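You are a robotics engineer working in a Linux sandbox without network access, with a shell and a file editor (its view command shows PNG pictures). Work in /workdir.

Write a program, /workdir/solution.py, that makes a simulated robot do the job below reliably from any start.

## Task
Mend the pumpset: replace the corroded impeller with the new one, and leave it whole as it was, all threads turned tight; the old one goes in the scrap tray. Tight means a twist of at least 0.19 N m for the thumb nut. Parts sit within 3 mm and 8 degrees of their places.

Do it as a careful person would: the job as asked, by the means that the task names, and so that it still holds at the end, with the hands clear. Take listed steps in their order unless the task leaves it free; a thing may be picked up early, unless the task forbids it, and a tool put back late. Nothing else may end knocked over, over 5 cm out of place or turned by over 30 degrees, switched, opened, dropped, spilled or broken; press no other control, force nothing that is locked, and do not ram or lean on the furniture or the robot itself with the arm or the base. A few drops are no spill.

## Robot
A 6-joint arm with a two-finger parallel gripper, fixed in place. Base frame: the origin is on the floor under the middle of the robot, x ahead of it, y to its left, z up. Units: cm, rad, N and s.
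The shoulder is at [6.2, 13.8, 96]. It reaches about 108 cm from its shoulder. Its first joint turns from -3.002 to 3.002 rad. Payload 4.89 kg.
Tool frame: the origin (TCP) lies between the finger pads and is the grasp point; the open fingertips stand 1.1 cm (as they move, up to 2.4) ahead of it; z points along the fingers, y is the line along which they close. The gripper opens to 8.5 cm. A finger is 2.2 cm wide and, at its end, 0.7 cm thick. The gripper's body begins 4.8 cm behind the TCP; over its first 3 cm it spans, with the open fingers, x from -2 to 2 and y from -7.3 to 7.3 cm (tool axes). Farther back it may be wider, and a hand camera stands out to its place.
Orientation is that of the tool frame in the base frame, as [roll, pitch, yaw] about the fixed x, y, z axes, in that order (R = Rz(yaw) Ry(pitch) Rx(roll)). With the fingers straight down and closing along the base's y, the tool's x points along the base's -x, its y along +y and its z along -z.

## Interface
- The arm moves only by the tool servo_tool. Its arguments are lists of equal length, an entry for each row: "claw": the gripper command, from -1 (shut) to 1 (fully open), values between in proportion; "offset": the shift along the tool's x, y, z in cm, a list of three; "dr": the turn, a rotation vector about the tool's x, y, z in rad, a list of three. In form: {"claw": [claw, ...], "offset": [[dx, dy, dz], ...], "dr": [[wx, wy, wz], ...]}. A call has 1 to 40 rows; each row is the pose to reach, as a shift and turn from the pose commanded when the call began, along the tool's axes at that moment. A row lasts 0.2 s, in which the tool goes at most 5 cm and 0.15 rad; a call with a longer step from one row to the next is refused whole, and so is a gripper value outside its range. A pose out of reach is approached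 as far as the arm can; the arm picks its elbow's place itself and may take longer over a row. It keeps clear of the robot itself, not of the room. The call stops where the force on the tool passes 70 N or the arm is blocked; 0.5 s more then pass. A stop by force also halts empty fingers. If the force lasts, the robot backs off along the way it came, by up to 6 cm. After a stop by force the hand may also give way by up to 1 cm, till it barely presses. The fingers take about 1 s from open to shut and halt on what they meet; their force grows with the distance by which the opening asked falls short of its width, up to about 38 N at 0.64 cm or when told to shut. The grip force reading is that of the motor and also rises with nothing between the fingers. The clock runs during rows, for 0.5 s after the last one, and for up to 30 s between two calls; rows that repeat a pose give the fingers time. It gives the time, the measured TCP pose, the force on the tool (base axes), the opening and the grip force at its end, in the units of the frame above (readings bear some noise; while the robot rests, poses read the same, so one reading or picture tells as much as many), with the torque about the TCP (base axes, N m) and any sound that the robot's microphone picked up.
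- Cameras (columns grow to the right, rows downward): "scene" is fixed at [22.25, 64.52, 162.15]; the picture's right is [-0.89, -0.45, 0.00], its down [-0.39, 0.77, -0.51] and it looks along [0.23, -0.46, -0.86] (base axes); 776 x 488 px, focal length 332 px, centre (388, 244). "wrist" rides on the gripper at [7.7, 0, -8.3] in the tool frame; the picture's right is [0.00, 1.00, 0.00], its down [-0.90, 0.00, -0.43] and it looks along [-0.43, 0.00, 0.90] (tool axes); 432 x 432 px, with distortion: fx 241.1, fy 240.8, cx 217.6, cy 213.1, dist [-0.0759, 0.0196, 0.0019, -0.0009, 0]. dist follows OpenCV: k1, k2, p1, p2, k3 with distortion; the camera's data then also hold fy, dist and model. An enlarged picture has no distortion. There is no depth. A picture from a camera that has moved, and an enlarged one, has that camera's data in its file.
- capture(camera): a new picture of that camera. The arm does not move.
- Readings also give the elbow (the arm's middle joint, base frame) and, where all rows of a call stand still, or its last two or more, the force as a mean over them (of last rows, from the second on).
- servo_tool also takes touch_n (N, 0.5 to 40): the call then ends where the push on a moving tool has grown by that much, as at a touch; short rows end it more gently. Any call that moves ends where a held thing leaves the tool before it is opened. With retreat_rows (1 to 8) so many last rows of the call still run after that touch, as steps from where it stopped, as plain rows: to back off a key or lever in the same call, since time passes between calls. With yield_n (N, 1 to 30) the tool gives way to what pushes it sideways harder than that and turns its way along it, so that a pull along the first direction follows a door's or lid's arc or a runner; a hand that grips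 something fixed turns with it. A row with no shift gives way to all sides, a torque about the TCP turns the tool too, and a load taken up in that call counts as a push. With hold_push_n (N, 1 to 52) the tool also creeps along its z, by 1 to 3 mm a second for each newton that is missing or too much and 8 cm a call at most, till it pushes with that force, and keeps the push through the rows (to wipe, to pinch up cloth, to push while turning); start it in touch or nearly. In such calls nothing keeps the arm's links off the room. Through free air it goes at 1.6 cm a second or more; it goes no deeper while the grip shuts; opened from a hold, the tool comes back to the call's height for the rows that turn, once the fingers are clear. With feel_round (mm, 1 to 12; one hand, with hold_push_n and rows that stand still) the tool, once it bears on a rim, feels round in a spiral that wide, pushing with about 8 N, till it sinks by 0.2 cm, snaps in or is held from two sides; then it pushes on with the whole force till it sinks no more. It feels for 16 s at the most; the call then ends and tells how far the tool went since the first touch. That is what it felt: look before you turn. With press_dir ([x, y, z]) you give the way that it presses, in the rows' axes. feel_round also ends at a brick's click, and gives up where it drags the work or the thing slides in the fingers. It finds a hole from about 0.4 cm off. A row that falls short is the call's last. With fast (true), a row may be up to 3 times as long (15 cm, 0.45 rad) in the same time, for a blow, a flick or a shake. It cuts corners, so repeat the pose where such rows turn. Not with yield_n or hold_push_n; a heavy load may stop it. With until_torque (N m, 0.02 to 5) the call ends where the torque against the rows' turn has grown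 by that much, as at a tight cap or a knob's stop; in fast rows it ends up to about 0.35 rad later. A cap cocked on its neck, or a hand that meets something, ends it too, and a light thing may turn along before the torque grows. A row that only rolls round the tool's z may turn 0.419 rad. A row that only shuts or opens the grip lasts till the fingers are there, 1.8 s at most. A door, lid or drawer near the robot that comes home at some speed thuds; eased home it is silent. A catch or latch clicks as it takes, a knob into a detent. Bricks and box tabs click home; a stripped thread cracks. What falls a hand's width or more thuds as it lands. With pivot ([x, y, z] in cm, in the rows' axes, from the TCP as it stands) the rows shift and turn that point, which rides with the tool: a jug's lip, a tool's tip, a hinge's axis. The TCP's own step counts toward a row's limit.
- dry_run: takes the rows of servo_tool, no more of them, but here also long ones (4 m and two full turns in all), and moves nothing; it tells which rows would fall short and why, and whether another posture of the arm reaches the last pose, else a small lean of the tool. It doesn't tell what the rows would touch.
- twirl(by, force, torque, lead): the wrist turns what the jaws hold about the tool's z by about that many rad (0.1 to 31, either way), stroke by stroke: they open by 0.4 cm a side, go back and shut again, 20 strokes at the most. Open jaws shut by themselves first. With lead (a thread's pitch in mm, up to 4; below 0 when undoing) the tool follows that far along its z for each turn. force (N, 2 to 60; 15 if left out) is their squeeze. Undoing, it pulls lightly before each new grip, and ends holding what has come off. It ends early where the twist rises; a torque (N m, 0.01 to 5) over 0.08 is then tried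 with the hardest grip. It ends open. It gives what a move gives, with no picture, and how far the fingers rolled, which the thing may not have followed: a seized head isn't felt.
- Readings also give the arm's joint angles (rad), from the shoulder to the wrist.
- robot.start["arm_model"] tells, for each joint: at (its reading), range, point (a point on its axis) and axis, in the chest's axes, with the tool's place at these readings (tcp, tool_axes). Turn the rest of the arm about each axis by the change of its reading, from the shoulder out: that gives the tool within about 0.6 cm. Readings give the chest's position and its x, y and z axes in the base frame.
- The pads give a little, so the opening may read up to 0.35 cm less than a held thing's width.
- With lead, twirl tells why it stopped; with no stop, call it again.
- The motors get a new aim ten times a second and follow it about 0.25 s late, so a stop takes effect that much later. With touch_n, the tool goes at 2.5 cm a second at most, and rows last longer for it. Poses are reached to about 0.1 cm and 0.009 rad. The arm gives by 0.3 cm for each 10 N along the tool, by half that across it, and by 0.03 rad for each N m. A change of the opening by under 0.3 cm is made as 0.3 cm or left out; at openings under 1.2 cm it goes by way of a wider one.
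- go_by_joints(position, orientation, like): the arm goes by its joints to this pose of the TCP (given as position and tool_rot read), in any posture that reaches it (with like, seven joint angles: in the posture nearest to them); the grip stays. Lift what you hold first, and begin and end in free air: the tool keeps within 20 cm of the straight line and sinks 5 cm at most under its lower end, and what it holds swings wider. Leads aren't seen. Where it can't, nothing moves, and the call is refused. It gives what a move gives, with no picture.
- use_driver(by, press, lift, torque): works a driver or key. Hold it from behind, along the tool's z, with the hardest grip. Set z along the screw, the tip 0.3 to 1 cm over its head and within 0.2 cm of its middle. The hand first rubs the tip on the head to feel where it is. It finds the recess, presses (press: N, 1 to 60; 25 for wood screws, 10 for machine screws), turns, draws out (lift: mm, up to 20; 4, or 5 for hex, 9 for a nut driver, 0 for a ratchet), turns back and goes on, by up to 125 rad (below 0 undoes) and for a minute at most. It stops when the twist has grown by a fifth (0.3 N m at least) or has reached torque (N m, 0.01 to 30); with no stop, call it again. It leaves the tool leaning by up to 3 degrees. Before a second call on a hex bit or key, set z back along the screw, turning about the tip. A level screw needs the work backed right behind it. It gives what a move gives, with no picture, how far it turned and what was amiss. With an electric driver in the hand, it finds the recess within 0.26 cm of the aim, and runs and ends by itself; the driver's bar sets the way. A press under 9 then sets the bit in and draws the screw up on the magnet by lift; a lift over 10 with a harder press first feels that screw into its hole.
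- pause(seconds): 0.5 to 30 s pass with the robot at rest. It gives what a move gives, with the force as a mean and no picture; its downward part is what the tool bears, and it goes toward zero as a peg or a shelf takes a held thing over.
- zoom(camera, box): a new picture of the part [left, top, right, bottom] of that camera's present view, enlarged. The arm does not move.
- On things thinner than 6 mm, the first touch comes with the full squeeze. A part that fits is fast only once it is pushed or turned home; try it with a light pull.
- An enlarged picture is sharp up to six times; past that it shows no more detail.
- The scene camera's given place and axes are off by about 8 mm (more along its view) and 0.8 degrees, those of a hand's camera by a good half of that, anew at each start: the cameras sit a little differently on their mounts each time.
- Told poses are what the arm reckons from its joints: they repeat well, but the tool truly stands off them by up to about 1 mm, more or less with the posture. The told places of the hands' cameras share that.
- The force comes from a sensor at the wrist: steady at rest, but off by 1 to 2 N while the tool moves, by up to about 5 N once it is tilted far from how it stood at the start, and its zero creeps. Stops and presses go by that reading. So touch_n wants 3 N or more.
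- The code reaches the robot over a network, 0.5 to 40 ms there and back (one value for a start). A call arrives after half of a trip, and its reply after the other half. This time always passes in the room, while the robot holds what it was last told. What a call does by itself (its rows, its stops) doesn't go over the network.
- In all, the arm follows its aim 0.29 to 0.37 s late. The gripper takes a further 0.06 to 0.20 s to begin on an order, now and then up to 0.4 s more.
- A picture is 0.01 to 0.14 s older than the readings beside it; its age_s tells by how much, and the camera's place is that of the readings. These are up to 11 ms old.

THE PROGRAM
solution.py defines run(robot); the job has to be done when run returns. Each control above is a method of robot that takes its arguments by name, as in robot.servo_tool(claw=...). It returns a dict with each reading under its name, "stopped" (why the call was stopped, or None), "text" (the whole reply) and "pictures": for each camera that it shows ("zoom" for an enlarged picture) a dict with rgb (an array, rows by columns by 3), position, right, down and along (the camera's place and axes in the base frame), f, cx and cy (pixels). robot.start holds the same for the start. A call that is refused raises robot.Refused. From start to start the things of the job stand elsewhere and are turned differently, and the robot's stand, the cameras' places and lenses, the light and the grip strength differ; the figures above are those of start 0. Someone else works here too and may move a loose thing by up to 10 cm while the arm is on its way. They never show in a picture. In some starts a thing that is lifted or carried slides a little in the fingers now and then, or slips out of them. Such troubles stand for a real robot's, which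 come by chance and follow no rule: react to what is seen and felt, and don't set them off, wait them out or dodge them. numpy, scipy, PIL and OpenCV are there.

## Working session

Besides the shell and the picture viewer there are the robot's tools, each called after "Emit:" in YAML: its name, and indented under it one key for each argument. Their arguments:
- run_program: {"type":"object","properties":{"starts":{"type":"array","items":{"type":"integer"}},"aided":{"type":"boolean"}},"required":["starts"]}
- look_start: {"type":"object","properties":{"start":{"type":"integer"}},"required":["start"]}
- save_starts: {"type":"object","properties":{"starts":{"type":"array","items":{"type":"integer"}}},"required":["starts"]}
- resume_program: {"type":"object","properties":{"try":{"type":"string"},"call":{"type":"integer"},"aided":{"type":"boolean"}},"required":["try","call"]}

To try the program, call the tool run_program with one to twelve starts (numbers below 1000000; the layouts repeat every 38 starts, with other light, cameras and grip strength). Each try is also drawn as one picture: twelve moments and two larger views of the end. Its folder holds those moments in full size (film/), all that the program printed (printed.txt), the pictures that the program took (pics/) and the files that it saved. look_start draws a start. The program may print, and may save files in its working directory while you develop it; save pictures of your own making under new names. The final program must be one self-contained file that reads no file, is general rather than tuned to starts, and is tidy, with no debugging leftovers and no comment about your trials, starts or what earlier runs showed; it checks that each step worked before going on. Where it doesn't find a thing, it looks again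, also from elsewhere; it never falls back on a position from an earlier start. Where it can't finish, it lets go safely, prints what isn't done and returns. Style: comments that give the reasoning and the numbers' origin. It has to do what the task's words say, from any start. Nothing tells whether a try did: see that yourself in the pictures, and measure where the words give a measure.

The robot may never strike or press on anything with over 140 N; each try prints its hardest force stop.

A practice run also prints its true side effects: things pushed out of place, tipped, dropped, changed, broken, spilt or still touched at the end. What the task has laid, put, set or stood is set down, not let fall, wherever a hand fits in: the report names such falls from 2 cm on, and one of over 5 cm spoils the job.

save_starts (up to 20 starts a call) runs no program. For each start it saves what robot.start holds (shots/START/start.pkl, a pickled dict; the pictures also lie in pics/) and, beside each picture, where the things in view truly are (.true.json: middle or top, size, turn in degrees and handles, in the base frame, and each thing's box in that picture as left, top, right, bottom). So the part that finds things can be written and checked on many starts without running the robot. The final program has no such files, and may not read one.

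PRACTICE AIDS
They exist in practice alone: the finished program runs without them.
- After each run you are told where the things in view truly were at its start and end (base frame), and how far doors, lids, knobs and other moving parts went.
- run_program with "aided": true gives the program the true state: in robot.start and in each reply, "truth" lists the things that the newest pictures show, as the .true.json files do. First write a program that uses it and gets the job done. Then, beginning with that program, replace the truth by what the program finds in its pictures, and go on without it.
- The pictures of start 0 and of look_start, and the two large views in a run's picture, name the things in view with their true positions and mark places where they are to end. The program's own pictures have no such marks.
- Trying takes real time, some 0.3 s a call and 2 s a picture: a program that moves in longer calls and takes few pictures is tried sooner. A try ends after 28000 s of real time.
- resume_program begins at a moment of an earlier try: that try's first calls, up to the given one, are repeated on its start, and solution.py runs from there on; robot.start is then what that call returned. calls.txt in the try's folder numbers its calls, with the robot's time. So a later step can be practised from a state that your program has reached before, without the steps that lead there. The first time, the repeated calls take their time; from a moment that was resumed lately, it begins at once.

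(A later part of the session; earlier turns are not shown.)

```bash
cd /workdir && ls runs/013_start0 | grep -v '^v' && grep -v '^ *[0-9.]*    #' runs/013_start0/log.txt | grep -v ' > ' | cut -c1-210 | head -150
```

```text
calls.txt
film
film.png
log.txt
pics
printed.txt
solution.py
   6.7 < find_pump P(66.17 59.66 90.27 y105.3 l0.0)
  34.0 < measure_pump 
  34.0    pump P(66.14 59.12 90.20 y105.3 l0.0) mount [-0.3522 -0.2406 -0.0846  0.0043 -0.0023 -0.0006] | est P(66.14 59.12 90.20 y105.3 l0.0) true c[66.1, 59.1, 91.4] y-45.0 t0 err [0.04, 0.02, 0.0]
  40.1      fit [0.767 P(60.04 38.25 73.99 y-0.7 l0.1)]
  40.1      fit [0.966 P(60.05 38.25 73.98 y57.2 l0.1)]
  40.1 < examine P(60.05 38.25 73.98 y57.2 l0.1)
  40.1 < spot True | est P(60.05 38.25 73.98 y57.2 l0.1) true c[59.9, 38.3, 75.2] y145.0 t0 err [0.14, -0.05, -0.02]
  40.1 < spot_tray False
  43.6 < spot_tray True
  43.6 < survey 
 121.9      fit [0.938 P(64.92 63.62 92.87 y-49.1 l0.2)]
 121.9 < inspect  | est P(64.92 63.62 92.87 y-49.1 l0.2) true c[64.9, 63.6, 94.0] y116.0 t0 err [0.03, 0.03, 0.07] grip P(-0.02 -0.02 2.79 y-92.2 l0.1)
 121.9 < undo  | est P(64.92 63.62 92.87 y-49.1 l0.2) true c[64.9, 63.6, 94.0] y116.0 t0 err [0.03, 0.03, 0.07]
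 121.9 < take  | est P(64.92 63.62 92.87 y-49.1 l0.2) true c[64.9, 63.6, 94.0] y116.0 t0 err [0.03, 0.03, 0.07]
 121.9 < free_place [52.35, 48.19, 74.0] | est P(64.92 63.62 92.87 y-49.1 l0.2) true c[64.9, 63.6, 94.0] y116.0 t0 err [0.03, 0.03, 0.07]
 131.9      fit [0.964 P(52.33 48.25 74.12 y-49.5 l0.1)]
 131.9 < inspect  | est P(52.33 48.25 74.12 y-49.5 l0.1) true c[52.3, 48.2, 75.2] y115.0 t0 err [0.03, 0.05, 0.12] grip P(-0.02 -0.00 2.80 y-92.2 l0.1)
 135.1 < set_down  | est P(52.33 48.25 74.00 y-49.5 l0.0) true c[52.3, 48.2, 75.2] y115.0 t0 err [0.03, 0.05, 0.0]
 135.1 < park  | est P(52.33 48.25 74.00 y-49.5 l0.0) true c[52.3, 48.2, 75.2] y115.0 t0 err [0.03, 0.05, 0.0]
 135.1 < remove_nut  | est P(52.33 48.25 74.00 y-49.5 l0.0) true c[52.3, 48.2, 75.2] y115.0 t0 err [0.03, 0.05, 0.0]
 214.0      fit [0.981 P(62.79 55.76 92.91 y-49.3 l0.6)]
 214.0 < inspect  | est P(62.79 55.76 92.91 y-49.3 l0.6) true c[62.9, 55.8, 93.9] y112.0 t0 err [-0.1, -0.03, 0.21] grip P(0.02 -0.00 2.77 y-95.8 l0.4)
 214.0 < undo  | est P(62.79 55.76 92.91 y-49.3 l0.6) true c[62.9, 55.8, 93.9] y112.0 t0 err [-0.1, -0.03, 0.21]
 214.0 < take  | est P(62.79 55.76 92.91 y-49.3 l0.6) true c[62.9, 55.8, 93.9] y112.0 t0 err [-0.1, -0.03, 0.21]
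 214.0 < free_place [48.35, 53.19, 74.0] | est P(62.79 55.76 92.91 y-49.3 l0.6) true c[62.9, 55.8, 93.9] y112.0 t0 err [-0.1, -0.03, 0.21]
 223.8      fit [0.995 P(48.30 53.15 74.11 y-49.3 l0.3)]
 223.8 < inspect  | est P(48.30 53.15 74.11 y-49.3 l0.3) true c[48.3, 53.2, 75.2] y112.0 t0 err [0.0, -0.04, 0.11] grip P(0.00 -0.01 2.82 y-95.8 l0.4)
 226.9 < set_down  | est P(48.30 53.15 74.00 y-49.3 l0.0) true c[48.3, 53.2, 75.2] y112.0 t0 err [-0.0, -0.05, 0.0]
 226.9 < park  | est P(48.30 53.15 74.00 y-49.3 l0.0) true c[48.3, 53.2, 75.2] y112.0 t0 err [-0.0, -0.05, 0.0]
 226.9 < remove_nut  | est P(48.30 53.15 74.00 y-49.3 l0.0) true c[48.3, 53.2, 75.2] y112.0 t0 err [-0.0, -0.05, 0.0]
 306.6      fit [0.968 P(70.72 57.96 92.89 y-49.1 l0.3)]
 306.6 < inspect  | est P(70.72 57.96 92.89 y-49.1 l0.3) true c[70.7, 58.0, 94.0] y111.0 t0 err [0.03, -0.04, 0.09] grip P(-0.03 -0.01 2.85 y-97.1 l0.3)
 306.6 < undo  | est P(70.72 57.96 92.89 y-49.1 l0.3) true c[70.7, 58.0, 94.0] y111.0 t0 err [0.03, -0.04, 0.09]
 306.6 < take  | est P(70.72 57.96 92.89 y-49.1 l0.3) true c[70.7, 58.0, 94.0] y111.0 t0 err [0.03, -0.04, 0.09]
 306.6 < free_place [46.35, 46.19, 74.0] | est P(70.72 57.96 92.89 y-49.1 l0.3) true c[70.7, 58.0, 94.0] y111.0 t0 err [0.03, -0.04, 0.09]
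 317.1      fit [0.964 P(46.43 46.11 74.16 y-49.1 l0.1)]
 317.1 < inspect  | est P(46.43 46.11 74.16 y-49.1 l0.1) true c[46.4, 46.1, 75.2] y111.0 t0 err [0.03, 0.01, 0.16] grip P(-0.03 -0.01 2.78 y-97.1 l0.3)
 320.0 < set_down  | est P(46.43 46.11 74.00 y-49.1 l0.0) true c[46.4, 46.1, 75.2] y111.0 t0 err [0.03, 0.01, 0.0]
 320.0 < park  | est P(46.43 46.11 74.00 y-49.1 l0.0) true c[46.4, 46.1, 75.2] y111.0 t0 err [0.03, 0.01, 0.0]
 320.0 < remove_nut  | est P(46.43 46.11 74.00 y-49.1 l0.0) true c[46.4, 46.1, 75.2] y111.0 t0 err [0.03, 0.01, 0.0]
 333.5 < close_on  | est P(66.14 59.12 90.20 y105.3 l0.0) true c[66.1, 59.0, 91.4] y-45.0 t0 err [0.04, 0.12, 0.0]
 336.7      fit [0.920 P(66.21 59.14 92.78 y105.5 l0.4)]
 336.7 < inspect  | est P(66.21 59.14 92.78 y105.5 l0.4) true c[66.2, 59.1, 93.9] y-45.0 t0 err [-0.0, 0.04, 0.08] grip P(0.08 -0.01 3.33 y110.2 l0.5)
 336.7 < take  | est P(66.21 59.14 92.78 y105.5 l0.4) true c[66.2, 59.1, 93.9] y-45.0 t0 err [-0.0, 0.04, 0.08]
 336.7 < free_place [48.35, 36.19, 74.0] | est P(66.21 59.14 92.78 y105.5 l0.4) true c[66.2, 59.1, 93.9] y-45.0 t0 err [-0.0, 0.04, 0.08]
 347.1      fit [0.965 P(48.52 36.26 74.03 y105.4 l0.3)]
 347.1 < inspect  | est P(48.52 36.26 74.03 y105.4 l0.3) true c[48.5, 36.2, 75.2] y-45.0 t0 err [0.02, 0.06, 0.03] grip P(0.08 -0.01 3.32 y110.3 l0.6)
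 350.2 < set_down  | est P(48.52 36.26 74.00 y105.4 l0.0) true c[48.5, 36.2, 75.2] y-45.0 t0 err [0.02, 0.06, 0.0]
 350.2 < park  | est P(48.52 36.26 74.00 y105.4 l0.0) true c[48.5, 36.2, 75.2] y-45.0 t0 err [0.02, 0.06, 0.0]
 350.2 < remove_cover 
 357.5      fit [0.747 P(66.13 59.14 89.21 y106.3 l0.1)]
 357.5      fit [0.944 P(66.12 59.13 89.25 y135.6 l0.2)]
 357.5 < examine P(66.12 59.13 89.25 y135.6 l0.2)
 357.5 < measure_seat 
 368.0 < close_on  | est P(66.14 59.12 89.25 y135.6 l0.0) true c[66.1, 59.1, 90.4] y-45.0 t0 err [0.04, 0.02, 0.05]
 371.2      fit [0.947 P(66.14 59.11 92.03 y135.6 l0.1)]
 371.2 < inspect  | est P(66.14 59.11 92.03 y135.6 l0.1) true c[66.1, 59.1, 93.2] y-45.0 t0 err [0.04, 0.02, 0.03] grip P(0.01 -0.01 3.49 y80.2 l0.2)
 371.2 < take  | est P(66.14 59.11 92.03 y135.6 l0.1) true c[66.1, 59.1, 93.2] y-45.0 t0 err [0.04, 0.02, 0.03]
 375.4 < spot_tray True | est P(66.14 59.11 92.03 y135.6 l0.1) true c[45.7, 75.2, 102.6] y-27.0 t0 err [20.44, -16.08, -9.37]
 383.4      fit [0.981 P(47.23 77.93 74.44 y135.7 l0.2)]
 383.4 < inspect  | est P(47.23 77.93 74.44 y135.7 l0.2) true c[47.2, 77.9, 75.6] y-45.0 t0 err [0.03, 0.03, 0.04] grip P(-0.01 0.02 3.48 y80.3 l0.2)
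 386.5 < set_down  | est P(47.23 77.93 74.40 y135.7 l0.0) true c[47.2, 77.9, 75.6] y-45.0 t0 err [0.03, 0.03, 0.0]
 392.2      fit [0.636 P(47.35 78.01 74.08 y0.1 l0.1)]
 392.2      fit [0.908 P(47.34 78.00 74.22 y47.1 l0.2)]
 392.2 < examine P(47.34 78.00 74.22 y137.1 l0.2) | est P(47.23 77.93 74.40 y135.7 l0.0) true c[47.2, 77.9, 75.6] y-45.0 t0 err [0.03, 0.03, 0.0]
 392.2 < spot True | est P(47.34 78.00 74.22 y137.1 l0.2) true c[47.2, 77.9, 75.6] y-45.0 t0 err [0.13, 0.09, -0.18]
 392.2 < find view | est P(47.34 78.00 74.22 y137.1 l0.2) true c[47.2, 77.9, 75.6] y-45.0 t0 err [0.13, 0.09, -0.18]
 392.2 < spot_tray True
 392.2 < scrap_old 
 397.0      fit [0.845 P(60.01 38.28 74.02 y-0.7 l0.1)]
 397.0      fit [0.977 P(60.01 38.28 74.03 y57.1 l0.1)]
 397.0 < examine P(60.01 38.28 74.03 y57.1 l0.1) | est P(60.05 38.25 73.98 y57.2 l0.1) true c[59.9, 38.3, 75.2] y145.0 t0 err [0.14, -0.05, -0.02]
 397.0 < spot True | est P(60.01 38.28 74.03 y57.1 l0.1) true c[59.9, 38.3, 75.2] y145.0 t0 err [0.11, -0.01, 0.03]
 397.0 < find view | est P(60.01 38.28 74.03 y57.1 l0.1) true c[59.9, 38.3, 75.2] y145.0 t0 err [0.11, -0.01, 0.03]
 397.0 < plan_grasp [-0.900 0.000 0.000] | est P(60.01 38.28 74.03 y57.1 l0.1) true c[59.9, 38.3, 75.2] y145.0 t0 err [0.11, -0.01, 0.03]
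 404.0      fit [0.977 P(59.98 38.30 74.03 y56.1 l0.1)]
 404.0      fit [0.976 P(59.98 38.30 74.02 y57.3 l0.2)]
 404.0 < examine P(59.98 38.30 74.02 y57.3 l0.2) | est P(60.01 38.28 74.03 y57.1 l0.1) true c[59.9, 38.3, 75.2] y145.0 t0 err [0.11, -0.01, 0.03]
 410.7 < close_on  | est P(59.98 38.30 74.02 y57.3 l0.2) true c[60.0, 38.2, 75.2] y145.0 t0 err [-0.02, 0.11, 0.02]
 413.9      fit [0.971 P(59.94 38.29 76.66 y56.7 l0.2)]
 413.9 < inspect  | est P(59.94 38.29 76.66 y56.7 l0.2) true c[59.9, 38.2, 77.8] y145.0 t0 err [0.04, 0.09, 0.06] grip P(0.04 -0.03 3.39 y-161.1 l0.2)
 413.9 < take  | est P(59.94 38.29 76.66 y56.7 l0.2) true c[59.9, 38.2, 77.8] y145.0 t0 err [0.04, 0.09, 0.06]
 419.9      fit [0.980 P(66.06 59.14 92.72 y45.2 l0.3)]
 419.9 < inspect  | est P(66.06 59.14 92.72 y45.2 l0.3) true c[66.0, 59.1, 93.9] y134.0 t0 err [0.05, 0.04, 0.02] grip P(0.03 -0.03 3.38 y-160.7 l0.1)
 425.6      fit [0.992 P(66.15 59.12 90.54 y45.5 l0.2)]
 425.6 < inspect  | est P(66.15 59.12 90.54 y45.5 l0.2) true c[66.1, 59.1, 91.7] y135.0 t0 err [0.05, 0.02, 0.04] grip P(0.04 -0.01 3.36 y-160.5 l0.1)
 425.6 < insert  | est P(66.15 59.12 90.54 y45.5 l0.2) true c[66.1, 59.1, 91.7] y135.0 t0 err [0.05, 0.02, 0.04]
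 437.4      fit [1.000 P(66.17 59.12 89.26 y45.3 l0.1)]
 437.4 < is_seated True | est P(66.17 59.12 89.26 y45.3 l0.1) true c[66.1, 59.1, 90.4] y135.0 t0 err [0.07, 0.02, 0.06]
 437.4 < fit_new 
 443.4      fit [0.728 P(48.60 36.23 74.02 y-6.4 l0.2)]
 443.4      fit [0.993 P(48.60 36.23 74.02 y105.4 l0.2)]
 443.4 < examine P(48.60 36.23 74.02 y105.4 l0.2) | est P(48.52 36.26 74.00 y105.4 l0.0) true c[48.5, 36.2, 75.2] y-45.0 t0 err [0.02, 0.06, 0.0]
 443.4 < spot True | est P(48.60 36.23 74.02 y105.4 l0.2) true c[48.5, 36.2, 75.2] y-45.0 t0 err [0.1, 0.03, 0.02]
 443.4 < find view | est P(48.60 36.23 74.02 y105.4 l0.2) true c[48.5, 36.2, 75.2] y-45.0 t0 err [0.1, 0.03, 0.02]
 443.4 < plan_grasp [0.600 0.000 0.000] | est P(48.60 36.23 74.02 y105.4 l0.2) true c[48.5, 36.2, 75.2] y-45.0 t0 err [0.1, 0.03, 0.02]
 450.0      fit [0.965 P(48.54 36.27 74.01 y105.4 l0.2)]
 450.0      fit [0.964 P(48.54 36.27 74.01 y105.4 l0.2)]
 450.0 < examine P(48.54 36.27 74.01 y105.4 l0.2) | est P(48.60 36.23 74.02 y105.4 l0.2) true c[48.5, 36.2, 75.2] y-45.0 t0 err [0.1, 0.03, 0.02]
 456.8 < close_on  | est P(48.54 36.27 74.01 y105.4 l0.2) true c[48.5, 36.3, 75.2] y-45.0 t0 err [0.04, -0.03, 0.01]
 460.0      fit [0.972 P(48.49 36.30 76.62 y105.2 l0.4)]
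 460.0 < inspect  | est P(48.49 36.30 76.62 y105.2 l0.4) true c[48.4, 36.2, 77.8] y-45.0 t0 err [0.08, 0.11, 0.02] grip P(0.07 0.03 3.34 y67.8 l0.1)
 460.0 < take  | est P(48.49 36.30 76.62 y105.2 l0.4) true c[48.4, 36.2, 77.8] y-45.0 t0 err [0.08, 0.11, 0.02]
 466.3      fit [0.957 P(66.04 59.23 93.49 y105.2 l0.4)]
 466.3 < inspect  | est P(66.04 59.23 93.49 y105.2 l0.4) true c[66.0, 59.2, 94.7] y-45.0 t0 err [0.03, 0.04, -0.01] grip P(0.05 0.06 3.37 y67.8 l0.1)
 474.1      fit [0.857 P(66.13 59.08 90.21 y105.5 l0.2)]
 474.1 < inspect  | est P(66.13 59.08 90.21 y105.5 l0.2) true c[66.1, 59.0, 91.4] y-45.0 t0 err [0.03, 0.08, 0.01] grip P(0.04 0.05 3.36 y68.0 l0.3)
 474.1 < insert  | est P(66.13 59.08 90.21 y105.5 l0.2) true c[66.1, 59.0, 91.4] y-45.0 t0 err [0.03, 0.08, 0.01]
 480.5      fit [0.885 P(66.12 59.08 90.19 y105.2 l0.1)]
 480.5 < is_seated True | est P(66.12 59.08 90.19 y105.2 l0.1) true c[66.1, 59.0, 91.4] y-45.0 t0 err [0.02, 0.08, -0.01]
 480.5 < fit_cover 
 485.7      fit [0.990 P(52.37 48.23 74.02 y-0.0 l0.0)]
 485.7      fit [0.990 P(52.37 48.23 74.03 y-0.0 l0.1)]
 485.7 < examine P(52.37 48.23 74.03 y-60.0 l0.1) | est P(52.33 48.25 74.00 y-49.5 l0.0) true c[52.3, 48.2, 75.2] y115.0 t0 err [0.03, 0.05, 0.0]
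 485.7 < spot True | est P(52.37 48.23 74.03 y-60.0 l0.1) true c[52.3, 48.2, 75.2] y115.0 t0 err [0.07, 0.03, 0.03]
 485.7 < find view | est P(52.37 48.23 74.03 y-60.0 l0.1) true c[52.3, 48.2, 75.2] y115.0 t0 err [0.07, 0.03, 0.03]
 485.7 < plan_grasp [-0.900 0.000 2.931] | est P(52.37 48.23 74.03 y-60.0 l0.1) true c[52.3, 48.2, 75.2] y115.0 t0 err [0.07, 0.03, 0.03]
 496.8 < plan_grasp [0.000 0.000 0.000] | est P(52.37 48.23 74.03 y-60.0 l0.1) true c[52.3, 48.2, 75.2] y115.0 t0 err [0.07, 0.03, 0.03]
 504.5      fit [0.990 P(52.29 48.24 74.05 y-60.0 l0.1)]
 504.5      fit [0.989 P(52.28 48.23 74.06 y-60.0 l0.1)]
 504.5 < examine P(52.28 48.23 74.06 y-60.0 l0.1) | est P(52.37 48.23 74.03 y-60.0 l0.1) true c[52.3, 48.2, 75.2] y115.0 t0 err [0.07, 0.03, 0.03]
 511.1 < close_on  | est P(52.28 48.23 74.06 y-60.0 l0.1) true c[52.2, 48.2, 75.2] y115.0 t1 err [0.08, 0.04, 0.06]
 514.3      fit [0.914 P(52.23 48.25 76.61 y-60.0 l0.2)]
 514.3 < inspect  | est P(52.23 48.25 76.61 y-60.0 l0.2) true c[52.2, 48.2, 77.8] y115.0 t1 err [0.03, 0.05, 0.01] grip P(0.04 0.02 2.94 y-84.8 l0.2)
 514.3 < take  | est P(52.23 48.25 76.61 y-60.0 l0.2) true c[52.2, 48.2, 77.8] y115.0 t1 err [0.03, 0.05, 0.01]
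 520.0      fit [0.964 P(64.82 63.73 93.64 y-74.6 l0.2)]
 520.0 < inspect  | est P(64.82 63.73 93.64 y-74.6 l0.2) true c[64.8, 63.7, 94.8] y100.0 t1 err [0.02, 0.04, 0.04] grip P(0.02 0.03 2.89 y-84.8 l0.1)
 525.2      fit [0.943 P(64.88 63.67 91.60 y-74.6 l0.3)]
 525.2 < inspect  | est P(64.88 63.67 91.60 y-74.6 l0.3) true c[64.9, 63.6, 92.7] y99.0 t0 err [-0.02, 0.07, 0.1] grip P(0.04 0.05 2.88 y-84.8 l0.1)
 525.2 < insert  | est P(64.88 63.67 91.60 y-74.6 l0.3) true c[64.9, 63.6, 92.7] y99.0 t0 err [-0.02, 0.07, 0.1]
 529.3      fit [0.991 P(64.89 63.66 91.55 y-74.7 l0.1)]
 529.3 < is_seated True | est P(64.89 63.66 91.55 y-74.7 l0.1) true c[64.9, 63.6, 92.7] y99.0 t0 err [-0.01, 0.06, 0.05]
 609.5      fit [1.000 P(64.91 63.66 90.93 y-74.7 l0.3)]
 609.5 < is_seated True | est P(64.91 63.66 90.93 y-74.7 l0.3) true c[64.9, 63.6, 92.1] y99.0 t0 err [0.01, 0.07, 0.03]
 609.5 < fit_nut  | est P(64.90 63.66 90.90 y105.3 l0.0) true c[64.9, 63.6, 92.1] y99.0 t0 err [0.0, 0.06, 0.0]
 617.5      fit [0.995 P(48.45 53.17 74.00 y0.0 l0.0)]
 617.5      fit [0.995 P(48.45 53.17 74.01 y0.0 l0.1)]
 617.5 < examine P(48.45 53.17 74.01 y-60.0 l0.1) | est P(48.30 53.15 74.00 y-49.3 l0.0) true c[48.3, 53.2, 75.2] y112.0 t0 err [-0.0, -0.05, 0.0]
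 617.5 < spot True | est P(48.45 53.17 74.01 y-60.0 l0.1) true c[48.3, 53.2, 75.2] y112.0 t0 err [0.15, -0.03, 0.01]
 617.5 < find view | est P(48.45 53.17 74.01 y-60.0 l0.1) true c[48.3, 53.2, 75.2] y112.0 t0 err [0.15, -0.03, 0.01]
 617.5 < plan_grasp [0.300 0.000 1.592] | est P(48.45 53.17 74.01 y-60.0 l0.1) true c[48.3, 53.2, 75.2] y112.0 t0 err [0.15, -0.03, 0.01]
 628.5 < plan_grasp [0.000 0.000 0.000] | est P(48.45 53.17 74.01 y-60.0 l0.1) true c[48.3, 53.2, 75.2] y112.0 t0 err [0.15, -0.03, 0.01]
 636.2      fit [0.963 P(48.37 53.20 74.02 y-60.0 l0.1)]
 636.2      fit [0.963 P(48.36 53.19 74.04 y-60.0 l0.1)]
 636.2 < examine P(48.36 53.19 74.04 y-60.0 l0.1) | est P(48.45 53.17 74.01 y-60.0 l0.1) true c[48.3, 53.2, 75.2] y112.0 t0 err [0.15, -0.03, 0.01]
 642.7 < close_on  | est P(48.36 53.19 74.04 y-60.0 l0.1) true c[48.3, 53.2, 75.2] y111.0 t0 err [0.06, -0.01, 0.04]
 645.9      fit [0.992 P(48.30 53.19 76.67 y-60.0 l0.1)]
 645.9 < inspect  | est P(48.30 53.19 76.67 y-60.0 l0.1) true c[48.3, 53.2, 77.8] y111.0 t0 err [-0.0, -0.01, 0.07] grip P(0.05 -0.01 2.83 y-79.4 l0.3)
 645.9 < take  | est P(48.30 53.19 76.67 y-60.0 l0.1) true c[48.3, 53.2, 77.8] y111.0 t0 err [-0.0, -0.01, 0.07]
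 651.5      fit [0.964 P(62.73 55.80 93.61 y-74.7 l0.3)]
```

View /workdir/runs/013_start0/film.png

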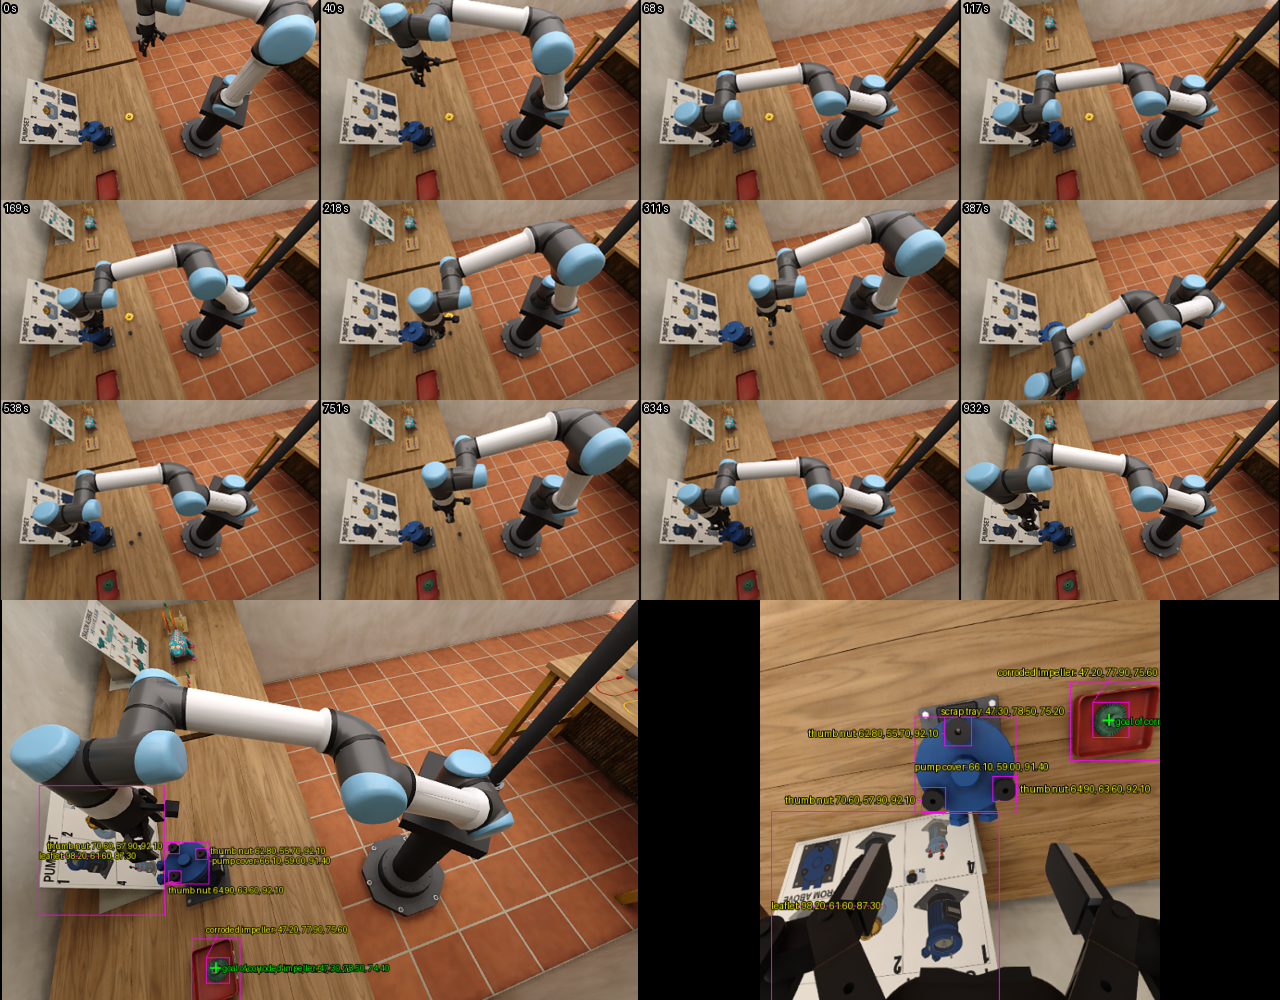

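```bash
cd /workdir && L=runs/013_start0/log.txt; awk '$1>=20 && $1<=35' $L | grep '#' | cut -c1-230; echo ...; awk '$1>=364 && $1<=372' $L | grep '#' | cut -c1-230; echo ...; awk '$1>=419 && $1<=438' $L | grep '#' | cut -c1-230;  echo ...; awk '$1>=466 && $1<=481' $L | grep '#' | cut -c1-230; echo ...; awk '$1>=520 && $1<=610' $L | grep '#' | cut -c1-230; echo ...; awk '$1>=868' $L | grep '#' | cut -c1-200 | head -40
```

```text
  23.5    #13 rows 17  p [66.15, 59.66, 100.31] F [0.1, -0.1, 0.0] M [0.02, 0.01, 0.0] w 8.51 j6 -0.01  
  23.5    #14 zoom [114, 98, 320, 304]
  26.4    #15 rows 2  p [66.15, 59.66, 100.31] F [0.3, -0.1, 0.1] M [0.02, 0.04, 0.0] w 0.0 j6 -0.01  
  27.6    #16 rows 3  p [66.07, 59.15, 97.84] F [0.3, 0.1, 0.4] M [-0.01, 0.04, 0.01] w 0.0 j6 -0.01  
  32.7    #17 rows 39 {'touch_n': 4} p [66.1, 59.14, 94.93] F [0.8, -0.2, 0.8] M [0.05, 0.08, 0.02] w 0.0 j6 -0.01 stopped in row 23: the force on the tool changed by as much as was asked; the commanded pose now lies on the r 
  34.0    #18 rows 3  p [66.1, 59.13, 96.96] F [0.7, 0.2, -0.5] M [-0.01, 0.09, 0.0] w 0.0 j6 -0.01  
...
 364.0    #150 rows 3  p [66.13, 59.11, 95.34] F [0.0, 0.1, -0.4] M [-0.02, -0.02, -0.01] w 3.4 j6 -0.01  
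 366.4    #151 rows 9 {'touch_n': 6} p [66.15, 59.13, 92.72] F [0.5, -0.1, 0.3] M [0.03, 0.05, 0.0] w 3.4 j6 -0.01  
 368.0    #152 rows 2  p [66.13, 59.15, 92.72] F [-0.7, 1.3, 0.6] M [0.22, 0.15, -0.01] w 2.16 j6 -0.01  
 371.2    #153 rows 13  p [66.15, 59.15, 95.52] F [0.1, -0.2, -1.6] M [0.04, 0.0, -0.02] w 2.16 j6 -0.01  
 371.2    #154 zoom [138, 177, 309, 348]
...
 419.9    #185 rows 3  p [66.02, 59.18, 96.1] F [0.0, 0.2, -1.5] M [-0.04, -0.02, 0.0] w 2.21 j6 -0.51  
 419.9    #186 zoom [137, 176, 310, 349]
 421.2    #187 rows 3  p [66.04, 59.19, 94.99] F [0.3, 0.2, -1.0] M [-0.03, 0.02, 0.01] w 2.21 j6 -0.52  
 422.4    #188 rows 3  p [66.18, 59.14, 95.02] F [0.0, -0.1, -1.1] M [0.01, -0.01, 0.0] w 2.21 j6 -0.52  
 425.6    #189 rows 19 {'touch_n': 5} p [66.16, 59.17, 93.9] F [0.6, 0.2, 0.5] M [0.03, 0.07, 0.0] w 2.21 j6 -0.52 stopped in row 14: the force on the tool changed by as much as was asked; the commanded pose now lies on the r 
 425.6    #190 zoom [137, 176, 310, 349]
 432.6    #191 rows 31 {'touch_n': 32} p [66.16, 59.19, 92.41] F [-2.2, -1.4, 23.7] M [-0.07, 0.13, -0.04] w 2.21 j6 -0.52  
 434.6    #192 rows 2  p [66.16, 59.19, 92.41] F [0.2, 0.0, 0.4] M [-0.02, 0.02, 0.01] w 3.08 j6 -0.52  
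 436.2    #193 rows 5  p [66.08, 59.13, 93.59] F [0.1, -0.3, -0.6] M [0.04, 0.0, -0.02] w 3.08 j6 -0.52  
 437.4    #194 rows 3  p [66.1, 59.15, 96.78] F [0.5, 0.2, 0.0] M [-0.03, 0.06, 0.0] w 3.08 j6 -0.52  
 437.4    #195 zoom [155, 160, 289, 293]
...
 466.3    #213 rows 3  p [66.07, 59.19, 96.86] F [0.1, 0.3, -4.6] M [-0.04, -0.02, 0.0] w 3.24 j6 0.74  
 466.3    #214 zoom [76, 114, 373, 411]
 467.7    #215 rows 3  p [66.11, 59.22, 95.78] F [0.3, 0.0, -4.0] M [-0.02, 0.01, 0.01] w 3.24 j6 0.74  
 468.9    #216 rows 3  p [66.23, 59.04, 95.84] F [0.0, 0.8, -4.6] M [-0.13, -0.02, -0.01] w 3.24 j6 0.73  
 474.1    #217 rows 27 {'touch_n': 5} p [66.18, 59.03, 93.57] F [0.1, 0.3, -1.9] M [-0.11, 0.03, -0.01] w 3.24 j6 0.73 stopped in row 24: the force on the tool changed by as much as was asked; the commanded pose now lies on the r 
 474.1    #218 zoom [77, 114, 374, 411]
 476.3    #219 rows 9 {'touch_n': 12} p [66.17, 59.02, 93.56] F [0.1, -0.2, -1.0] M [-0.17, 0.14, -0.02] w 3.24 j6 0.73 stopped in row 8: the force on the tool changed by as much as was asked; the commanded pose now lies on the ro
 477.7    #220 rows 2  p [66.17, 59.02, 93.56] F [0.0, 0.0, 0.1] M [-0.01, -0.02, 0.0] w 4.23 j6 0.73  
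 479.3    #221 rows 5  p [66.16, 59.02, 96.14] F [0.0, -0.2, 0.0] M [0.02, -0.03, -0.01] w 4.23 j6 0.73  
 480.5    #222 rows 3  p [66.2, 59.04, 97.71] F [0.0, 0.2, -0.2] M [-0.04, -0.03, -0.01] w 4.23 j6 0.73  
 480.5    #223 zoom [109, 111, 339, 341]
...
 520.0    #246 rows 3  p [64.85, 63.73, 96.53] F [0.2, 0.0, 0.0] M [0.0, 0.0, 0.0] w 2.53 j6 0.31  
 520.0    #247 zoom [172, 215, 277, 320]
 521.3    #248 rows 3  p [64.87, 63.74, 95.37] F [0.2, 0.2, 0.4] M [-0.03, 0.01, 0.0] w 2.53 j6 0.31  
 522.5    #249 rows 3  p [64.89, 63.67, 95.37] F [0.0, 0.0, -0.1] M [0.0, -0.01, 0.0] w 2.53 j6 0.31  
 525.2    #250 rows 16 {'touch_n': 5} p [64.93, 63.65, 94.48] F [-0.3, 0.1, 0.8] M [-0.02, -0.04, 0.0] w 2.53 j6 0.31 stopped in row 11: the force on the tool changed by as much as was asked; the commanded pose now lies on the r 
 525.2    #251 zoom [172, 216, 277, 321]
 526.5    #252 rows 2  p [64.93, 63.65, 94.48] F [0.0, 0.5, 0.3] M [-0.07, -0.02, 0.0] w 3.4 j6 0.31  
 528.1    #253 rows 5  p [64.93, 63.67, 97.07] F [-0.2, -0.1, -0.2] M [0.02, -0.05, -0.01] w 3.4 j6 0.31  
 529.3    #254 rows 3  p [64.97, 63.58, 98.4] F [0.0, 0.1, -0.7] M [-0.02, -0.02, -0.01] w 3.4 j6 0.31  
 529.3    #255 zoom [185, 187, 264, 265]
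 530.4    #256 rows 2  p [64.97, 63.58, 98.4] F [-0.2, 0.2, -0.3] M [-0.04, -0.05, -0.01] w 3.4 j6 0.31  
 532.0    #257 rows 5  p [64.94, 63.64, 97.03] F [0.3, 0.0, 0.6] M [0.0, 0.02, 0.0] w 3.4 j6 -0.01  
 533.3    #258 rows 3  p [64.94, 63.64, 97.04] F [0.1, 0.2, 0.6] M [-0.03, -0.01, 0.0] w 3.4 j6 -0.01  
 535.7    #259 rows 9 {'touch_n': 6} p [64.91, 63.66, 94.48] F [0.1, 0.3, 0.2] M [-0.04, -0.02, 0.01] w 3.4 j6 -0.01  
 537.9    #260 rows 8  p [64.91, 63.67, 94.43] F [0.2, -0.1, 0.5] M [0.03, 0.01, -0.01] w 3.4 j6 -2.71  
 543.5    #261 rows 15 {'until_torque': 0.1} p [64.88, 63.67, 94.37] F [0.7, -0.2, 0.5] M [0.02, 0.03, 0.02] w 2.55 j6 2.70  
 547.5    #262 rows 15  p [64.9, 63.64, 94.33] F [0.4, 0.0, -0.2] M [0.01, 0.04, -0.01] w 3.45 j6 -2.71  
 553.0    #263 rows 15 {'until_torque': 0.1} p [64.86, 63.65, 94.28] F [-0.1, -0.5, 0.2] M [0.03, 0.03, 0.01] w 2.55 j6 2.69  
 557.0    #264 rows 15  p [64.9, 63.66, 94.25] F [-0.1, 0.3, -0.5] M [-0.05, -0.05, 0.0] w 3.45 j6 -2.71  
 562.4    #265 rows 15 {'until_torque': 0.1} p [64.88, 63.68, 94.17] F [0.4, -0.1, 0.1] M [0.01, -0.02, 0.02] w 2.55 j6 2.69  
 566.4    #266 rows 15  p [64.89, 63.68, 94.16] F [-0.3, 0.3, 0.2] M [-0.04, -0.06, -0.02] w 3.45 j6 -2.71  
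 572.0    #267 rows 15 {'until_torque': 0.1} p [64.89, 63.67, 94.09] F [0.2, -0.3, -0.2] M [0.01, -0.05, 0.02] w 2.53 j6 2.69  
 576.2    #268 rows 15  p [64.93, 63.68, 94.07] F [-0.2, -0.3, -0.2] M [0.04, -0.07, -0.01] w 3.36 j6 -2.70  
 581.6    #269 rows 15 {'until_torque': 0.1} p [64.88, 63.69, 94.0] F [0.1, 0.0, -0.1] M [0.01, -0.03, 0.03] w 2.44 j6 2.69  
 585.4    #270 rows 15  p [64.87, 63.67, 94.0] F [-0.4, 0.1, -0.4] M [-0.02, -0.07, -0.01] w 3.4 j6 -2.71  
 591.2    #271 rows 15 {'until_torque': 0.1} p [64.86, 63.65, 93.94] F [0.1, -0.4, 0.4] M [0.02, -0.02, 0.03] w 2.39 j6 2.69  
 595.5    #272 rows 15  p [64.88, 63.72, 93.87] F [-0.1, 0.0, -0.1] M [0.0, -0.05, 0.0] w 3.4 j6 -2.71  
 605.5    #273 rows 40 {'until_torque': 0.1} p [64.87, 63.69, 93.83] F [0.4, 0.1, 0.2] M [0.09, 0.11, -0.18] w 2.44 j6 2.52 stopped in row 40: the torque grew by the amount asked; the commanded pose is now the measured one 
 606.7    #274 rows 2  p [64.86, 63.69, 93.83] F [0.4, -0.1, 0.2] M [0.0, 0.02, 0.0] w 3.4 j6 2.52  
 608.3    #275 rows 5  p [64.84, 63.69, 96.41] F [0.1, 0.4, -0.7] M [-0.05, -0.02, -0.01] w 3.4 j6 2.52  
 609.5    #276 rows 3  p [64.86, 63.68, 98.43] F [-0.5, 0.2, -0.4] M [-0.01, -0.09, -0.01] w 3.4 j6 2.52  
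 609.5    #277 zoom [184, 187, 262, 266]
...
 868.0    #384 rows 3  p [64.84, 63.58, 96.44] F [0.1, -0.2, 0.5] M [0.03, -0.03, 0.0] w 3.4 j6 -0.02  
 869.2    #385 rows 3  p [64.91, 63.64, 96.42] F [-0.2, 0.0, 0.5] M [-0.01, -0.07, 0.0] w 3.4 j6 -0.01  
 871.6    #386 rows 9 {'touch_n': 6} p [64.92, 63.64, 93.83] F [-0.3, 0.4, 0.6] M [-0.06, -0.08, 0.01] w 3.4 j6 -0.01  
 873.0    #387 rows 4  p [64.92, 63.65, 93.84] F [-0.4, -0.1, 0.6] M [0.01, -0.11, 0.01] w 3.4 j6 -1.01  
 874.5    #388 rows 2  p [64.87, 63.64, 93.85] F [-3.7, -1.5, 2.4] M [0.08, -0.3, -0.01] w 2.55 j6 -1.01  
 875.9    #389 rows 4  p [64.88, 63.69, 93.84] F [-3.7, -1.3, 1.9] M [-0.05, 0.19, 0.14] w 2.55 j6 -0.77  
 877.3    #390 rows 4  p [64.88, 63.68, 93.84] F [-1.2, -1.2, 1.6] M [0.0, 0.06, 0.01] w 2.48 j6 -0.61  
 878.7    #391 rows 4  p [64.87, 63.69, 93.83] F [1.1, 0.2, 0.4] M [-0.15, -0.44, 0.24] w 2.39 j6 -0.37  
 879.9    #392 rows 3  p [64.88, 63.69, 93.83] F [-0.8, 0.0, 0.4] M [0.09, -0.22, 0.49] w 2.39 j6 -0.28  
 881.1    #393 rows 2  p [64.88, 63.69, 93.83] F [-0.2, -0.1, -0.2] M [0.01, -0.08, 0.0] w 3.36 j6 -0.27  
 882.8    #394 rows 5  p [64.89, 63.73, 96.41] F [0.1, 0.0, -0.1] M [0.0, -0.01, -0.01] w 3.36 j6 -0.27  
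 883.8    #395 rows 2  p [64.89, 63.73, 96.4] F [-0.1, 0.2, -0.1] M [-0.03, -0.05, -0.01] w 3.36 j6 -0.27  
 885.0    #396 rows 3  p [64.91, 63.7, 99.33] F [0.3, 0.2, 0.0] M [-0.03, -0.02, -0.01] w 3.36 j6 -0.27  
 886.6    #397 rows 5  p [62.85, 55.76, 99.39] F [0.0, 0.6, 0.4] M [-0.1, -0.04, 0.0] w 3.36 j6 -0.01  
 887.8    #398 rows 3  p [62.85, 55.77, 96.4] F [-0.1, 0.1, 0.2] M [-0.03, -0.04, 0.01] w 3.36 j6 -0.01  
 889.0    #399 rows 3  p [62.85, 55.77, 96.41] F [0.0, 0.4, 0.4] M [-0.06, -0.04, -0.01] w 3.36 j6 -0.01  
 891.5    #400 rows 9 {'touch_n': 6} p [62.85, 55.75, 93.81] F [-0.5, 0.4, 1.1] M [-0.07, -0.1, 0.0] w 3.36 j6 -0.00  
 892.9    #401 rows 4  p [62.84, 55.75, 93.79] F [-0.1, 0.4, 0.7] M [-0.05, -0.06, 0.02] w 3.36 j6 -1.00  
 894.3    #402 rows 2  p [62.76, 55.76, 93.82] F [-4.3, -1.9, 0.8] M [0.01, -0.32, 0.0] w 2.55 j6 -1.00  
 895.7    #403 rows 4  p [62.76, 55.81, 93.82] F [-4.7, -2.2, 1.1] M [-0.05, -0.12, 0.2] w 2.55 j6 -0.76  
 896.9    #404 rows 3  p [62.77, 55.8, 93.81] F [-3.3, -0.8, 0.5] M [-0.11, 0.19, 0.04] w 2.48 j6 -0.63  
 898.3    #405 rows 4  p [62.79, 55.81, 93.81] F [-3.8, 0.6, 0.6] M [-0.16, -0.47, 0.14] w 2.39 j6 -0.41  
 899.8    #406 rows 4  p [62.8, 55.8, 93.81] F [-3.4, 0.8, 0.5] M [-0.32, 0.09, 0.28] w 2.39 j6 -0.25  
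 901.0    #407 rows 3  p [62.8, 55.8, 93.81] F [-2.0, 1.9, 1.5] M [-0.02, 0.24, 0.34] w 2.39 j6 -0.18  
 902.2    #408 rows 2  p [62.85, 55.78, 93.82] F [-0.2, 0.4, 0.2] M [-0.06, -0.06, 0.0] w 3.4 j6 -0.17  
 903.8    #409 rows 5  p [62.86, 55.79, 96.42] F [-0.2, 0.3, -0.5] M [-0.05, -0.07, -0.01] w 3.4 j6 -0.17  
 904.8    #410 rows 2  p [62.86, 55.79, 96.41] F [-0.2, 0.3, -0.5] M [-0.06, -0.07, -0.02] w 3.4 j6 -0.17  
 906.0    #411 rows 3  p [62.81, 55.74, 99.42] F [0.1, 0.0, 0.2] M [0.0, -0.03, -0.01] w 3.4 j6 -0.17  
 907.7    #412 rows 5  p [70.65, 57.9, 99.4] F [-0.4, 0.2, 0.3] M [-0.04, -0.1, 0.01] w 3.4 j6 0.00  
 908.9    #413 rows 3  p [70.66, 57.91, 96.45] F [-0.1, -0.2, 0.3] M [0.02, -0.07, 0.0] w 3.4 j6 0.00  
 910.1    #414 rows 3  p [70.66, 57.91, 96.45] F [-0.3, -0.3, 0.6] M [0.04, -0.09, 0.0] w 3.4 j6 0.00  
 911.3    #415 rows 3  p [70.73, 57.94, 96.43] F [-0.2, 0.2, 0.2] M [-0.03, -0.07, 0.0] w 3.4 j6 -0.01  
 913.7    #416 rows 9 {'touch_n': 6} p [70.72, 57.94, 93.78] F [-0.2, 0.2, 0.5] M [-0.04, -0.07, 0.01] w 3.4 j6 -0.01  
 915.1    #417 rows 4  p [70.7, 57.96, 93.81] F [-0.1, 0.0, 0.5] M [-0.01, -0.06, 0.0] w 3.4 j6 -1.02  
 916.6    #418 rows 2  p [70.6, 57.95, 93.85] F [-3.1, 0.8, 0.4] M [0.11, -0.29, -0.03] w 2.55 j6 -1.01  
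 918.0    #419 rows 4  p [70.62, 57.93, 93.84] F [-4.3, -0.7, 0.8] M [0.01, -0.23, 0.22] w 2.55 j6 -0.77  
 919.2    #420 rows 3  p [70.64, 57.98, 93.84] F [-2.9, 0.7, -0.2] M [0.02, 0.07, 0.14] w 2.55 j6 -0.67  
 920.6    #421 rows 4  p [70.68, 57.98, 93.81] F [-4.3, 0.7, 0.2] M [0.04, 0.2, 0.01] w 2.48 j6 -0.52  
 922.0    #422 rows 4  p [70.72, 57.98, 93.81] F [-0.1, 3.3, 0.4] M [-0.19, -0.26, 0.28] w 2.39 j6 -0.29  
 923.2    #423 rows 3  p [70.72, 57.97, 93.81] F [-2.0, 3.6, 0.0] M [-0.1, -0.33, 0.33] w 2.39 j6 -0.24  
```

```bash
cd /workdir && L=runs/013_start11/log.txt; n=$(grep -n '! fit_new' $L | head -1 | cut -d: -f1); sed -n "$((n-16)),$((n+40))p" $L | cut -c1-330
```

```text
 410.2 < examine P(53.77 34.95 74.03 y63.4 l0.2) | est P(53.81 35.04 74.07 y63.8 l0.3) true c[53.9, 35.0, 75.2] y-27.0 t0 err [-0.1, 0.03, 0.07]
 410.2 > close_on [new impeller P(53.78 34.95 77.47 y-156.3 l0.2)]
 411.8    #176 rows 3  p [53.63, 34.93, 80.05] F [0.3, 0.0, -0.1] M [-0.01, 0.05, 0.0] w 4.2 j6 -0.01  
 413.1    #177 rows 3  p [53.74, 34.91, 80.04] F [0.5, -0.2, 0.3] M [0.02, 0.08, 0.0] w 4.2 j6 -0.00  
 415.5    #178 rows 9 {'touch_n': 6} p [53.74, 34.97, 77.48] F [0.3, 0.2, 0.5] M [-0.02, 0.06, 0.0] w 4.2 j6 -0.00  
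 417.2    #179 rows 2  p [53.74, 34.97, 77.49] F [0.5, -0.1, 0.5] M [0.01, 0.06, 0.0] w 2.21 j6 -0.00  
 417.2 < close_on  | est P(53.77 34.95 74.03 y63.4 l0.2) true c[53.9, 35.0, 75.2] y-27.0 t0 err [-0.12, -0.05, 0.03]
 420.5    #180 rows 13  p [53.82, 34.95, 80.04] F [0.1, -0.3, -1.9] M [0.05, 0.03, -0.01] w 2.21 j6 -0.00  
 420.5 > inspect []
 420.5    #181 zoom [132, 173, 311, 351]
 420.5      fit [0.975 P(53.86 34.95 76.55 y63.4 l0.1)]
 420.5 < inspect  | est P(53.86 34.95 76.55 y63.4 l0.1) true c[53.9, 35.0, 77.7] y-27.0 t0 err [-0.04, -0.05, 0.05] grip P(-0.06 -0.02 3.49 y139.9 l0.3)
 420.5 < take  | est P(53.86 34.95 76.55 y63.4 l0.1) true c[53.9, 35.0, 77.7] y-27.0 t0 err [-0.04, -0.05, 0.05]
 420.5 > insert [new impeller 2.000 1.000]
 422.3    #182 rows 8  p [53.78, 34.99, 97.36] F [0.2, -0.2, -0.4] M [0.02, 0.05, -0.02] w 0.0 j6 -0.00 stopped in row 6: the held thing left the tool; the commanded pose is now the measured one ['heard: thud']
 422.3 ! insert Mishap('the new impeller slipped out of the fingers')
 422.3 ! fit_new Mishap('the new impeller slipped out of the fingers')
 422.3    TRUTH [('new impeller', [53.9, 35.4, 75.2], 0), ('pump cover', [31.7, 48.5, 75.2], 0), ('thumb nut', [41.7, 52.4, 75.2], 0), ('thumb nut', [40.8, 43.5, 75.2], 0), ('thumb nut', [45.7, 47.4, 75.2], 0), ('scrap tray', None, None)]
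 422.3 > back_off []
 424.4    #183 rows 7 {'touch_n': 30} p [53.79, 34.99, 99.41] F [0.4, -0.1, -0.4] M [0.02, 0.05, -0.03] w 0.0 j6 -0.00  
 424.4 < back_off 
 424.4 > fit_new []
 424.4 > take [new impeller]
 426.6    #184 rows 2  p [53.79, 34.99, 99.41] F [0.3, -0.3, -0.5] M [0.04, 0.06, -0.03] w 8.51 j6 -0.00  
 426.6 > find [new impeller]
 428.1    #185 rows 4  p [53.8, 34.99, 104.99] F [0.2, 0.0, -0.3] M [0.0, 0.06, -0.03] w 8.51 j6 -0.01  
 428.1    #186 capture 
 428.1 > spot [new impeller view]
 428.1 > examine [new impeller P(53.77 35.33 73.99 y0.0 l0.0)]
 428.1    #187 zoom [185, 118, 257, 190]
 428.1      fit [0.798 P(53.81 35.43 74.03 y-0.3 l0.2)]
 428.1      fit [0.947 P(53.80 35.43 74.05 y58.2 l0.2)]
 428.1 < examine P(53.80 35.43 74.05 y58.2 l0.2) | est P(53.78 34.99 97.36 y63.4 l0.0) true c[53.9, 35.4, 75.2] y-34.0 t0 err [-0.12, -0.41, 23.36]
 428.1 < spot True | est P(53.80 35.43 74.05 y58.2 l0.2) true c[53.9, 35.4, 75.2] y-34.0 t0 err [-0.1, 0.03, 0.05]
 428.1 < find view | est P(53.80 35.43 74.05 y58.2 l0.2) true c[53.9, 35.4, 75.2] y-34.0 t0 err [-0.1, 0.03, 0.05]
 428.1 > plan_grasp [new impeller 4.200 [view]]
 428.1 < plan_grasp [0.000 0.000 0.000] | est P(53.80 35.43 74.05 y58.2 l0.2) true c[53.9, 35.4, 75.2] y-34.0 t0 err [-0.1, 0.03, 0.05]
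 430.3    #188 rows 2  p [53.81, 34.99, 104.97] F [0.4, 0.0, -0.7] M [0.01, 0.08, -0.02] w 4.23 j6 -0.01  
 431.8    #189 rows 4  p [53.81, 35.41, 99.38] F [0.3, 0.0, 0.4] M [0.01, 0.06, 0.0] w 4.23 j6 -0.01  
 434.1    #190 rows 8  p [53.84, 35.45, 81.46] F [0.5, -0.1, 0.3] M [0.02, 0.09, 0.01] w 4.23 j6 -0.01  
 434.1 > examine [new impeller P(53.80 35.43 74.05 y58.2 l0.2)]
 434.1    #191 zoom [149, 152, 293, 296]
 434.1      fit [0.972 P(53.80 35.34 74.02 y56.9 l0.1)]
 434.1      fit [0.966 P(53.80 35.34 74.02 y56.6 l0.2)]
 434.1 < examine P(53.80 35.34 74.02 y56.6 l0.2) | est P(53.80 35.43 74.05 y58.2 l0.2) true c[53.9, 35.4, 75.2] y-34.0 t0 err [-0.1, 0.03, 0.05]
 434.1 > close_on [new impeller P(53.81 35.34 77.46 y-156.0 l0.2)]
 435.6    #192 rows 3  p [53.82, 35.33, 80.09] F [0.1, 0.0, 0.0] M [0.01, 0.05, 0.0] w 4.23 j6 -0.01  
 436.9    #193 rows 3  p [53.85, 35.36, 80.02] F [0.1, 0.0, 0.1] M [0.01, 0.04, 0.0] w 4.23 j6 -0.01  
 439.4    #194 rows 9 {'touch_n': 6} p [53.84, 35.35, 77.41] F [0.3, 0.0, 0.4] M [0.0, 0.06, 0.01] w 4.23 j6 -0.01  
 441.0    #195 rows 2  p [53.83, 35.35, 77.42] F [0.2, 0.1, 0.3] M [-0.02, 0.04, 0.02] w 2.16 j6 -0.01  
 441.0 < close_on  | est P(53.80 35.34 74.02 y56.6 l0.2) true c[53.9, 35.4, 75.2] y-34.0 t0 err [-0.1, -0.06, 0.02]
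 444.3    #196 rows 13  p [53.79, 35.35, 80.05] F [0.4, -0.2, -2.1] M [0.03, 0.07, -0.01] w 2.16 j6 -0.01  
 444.3 > inspect []
 444.3    #197 zoom [132, 172, 312, 351]
 444.3      fit [0.965 P(53.76 35.33 76.65 y56.5 l0.1)]
 444.3 < inspect  | est P(53.76 35.33 76.65 y56.5 l0.1) true c[53.8, 35.4, 77.8] y-34.0 t0 err [-0.04, -0.07, 0.05] grip P(0.02 -0.02 3.40 y147.6 l0.2)
 444.3 < take  | est P(53.76 35.33 76.65 y56.5 l0.1) true c[53.8, 35.4, 77.8] y-34.0 t0 err [-0.04, -0.07, 0.05]
```

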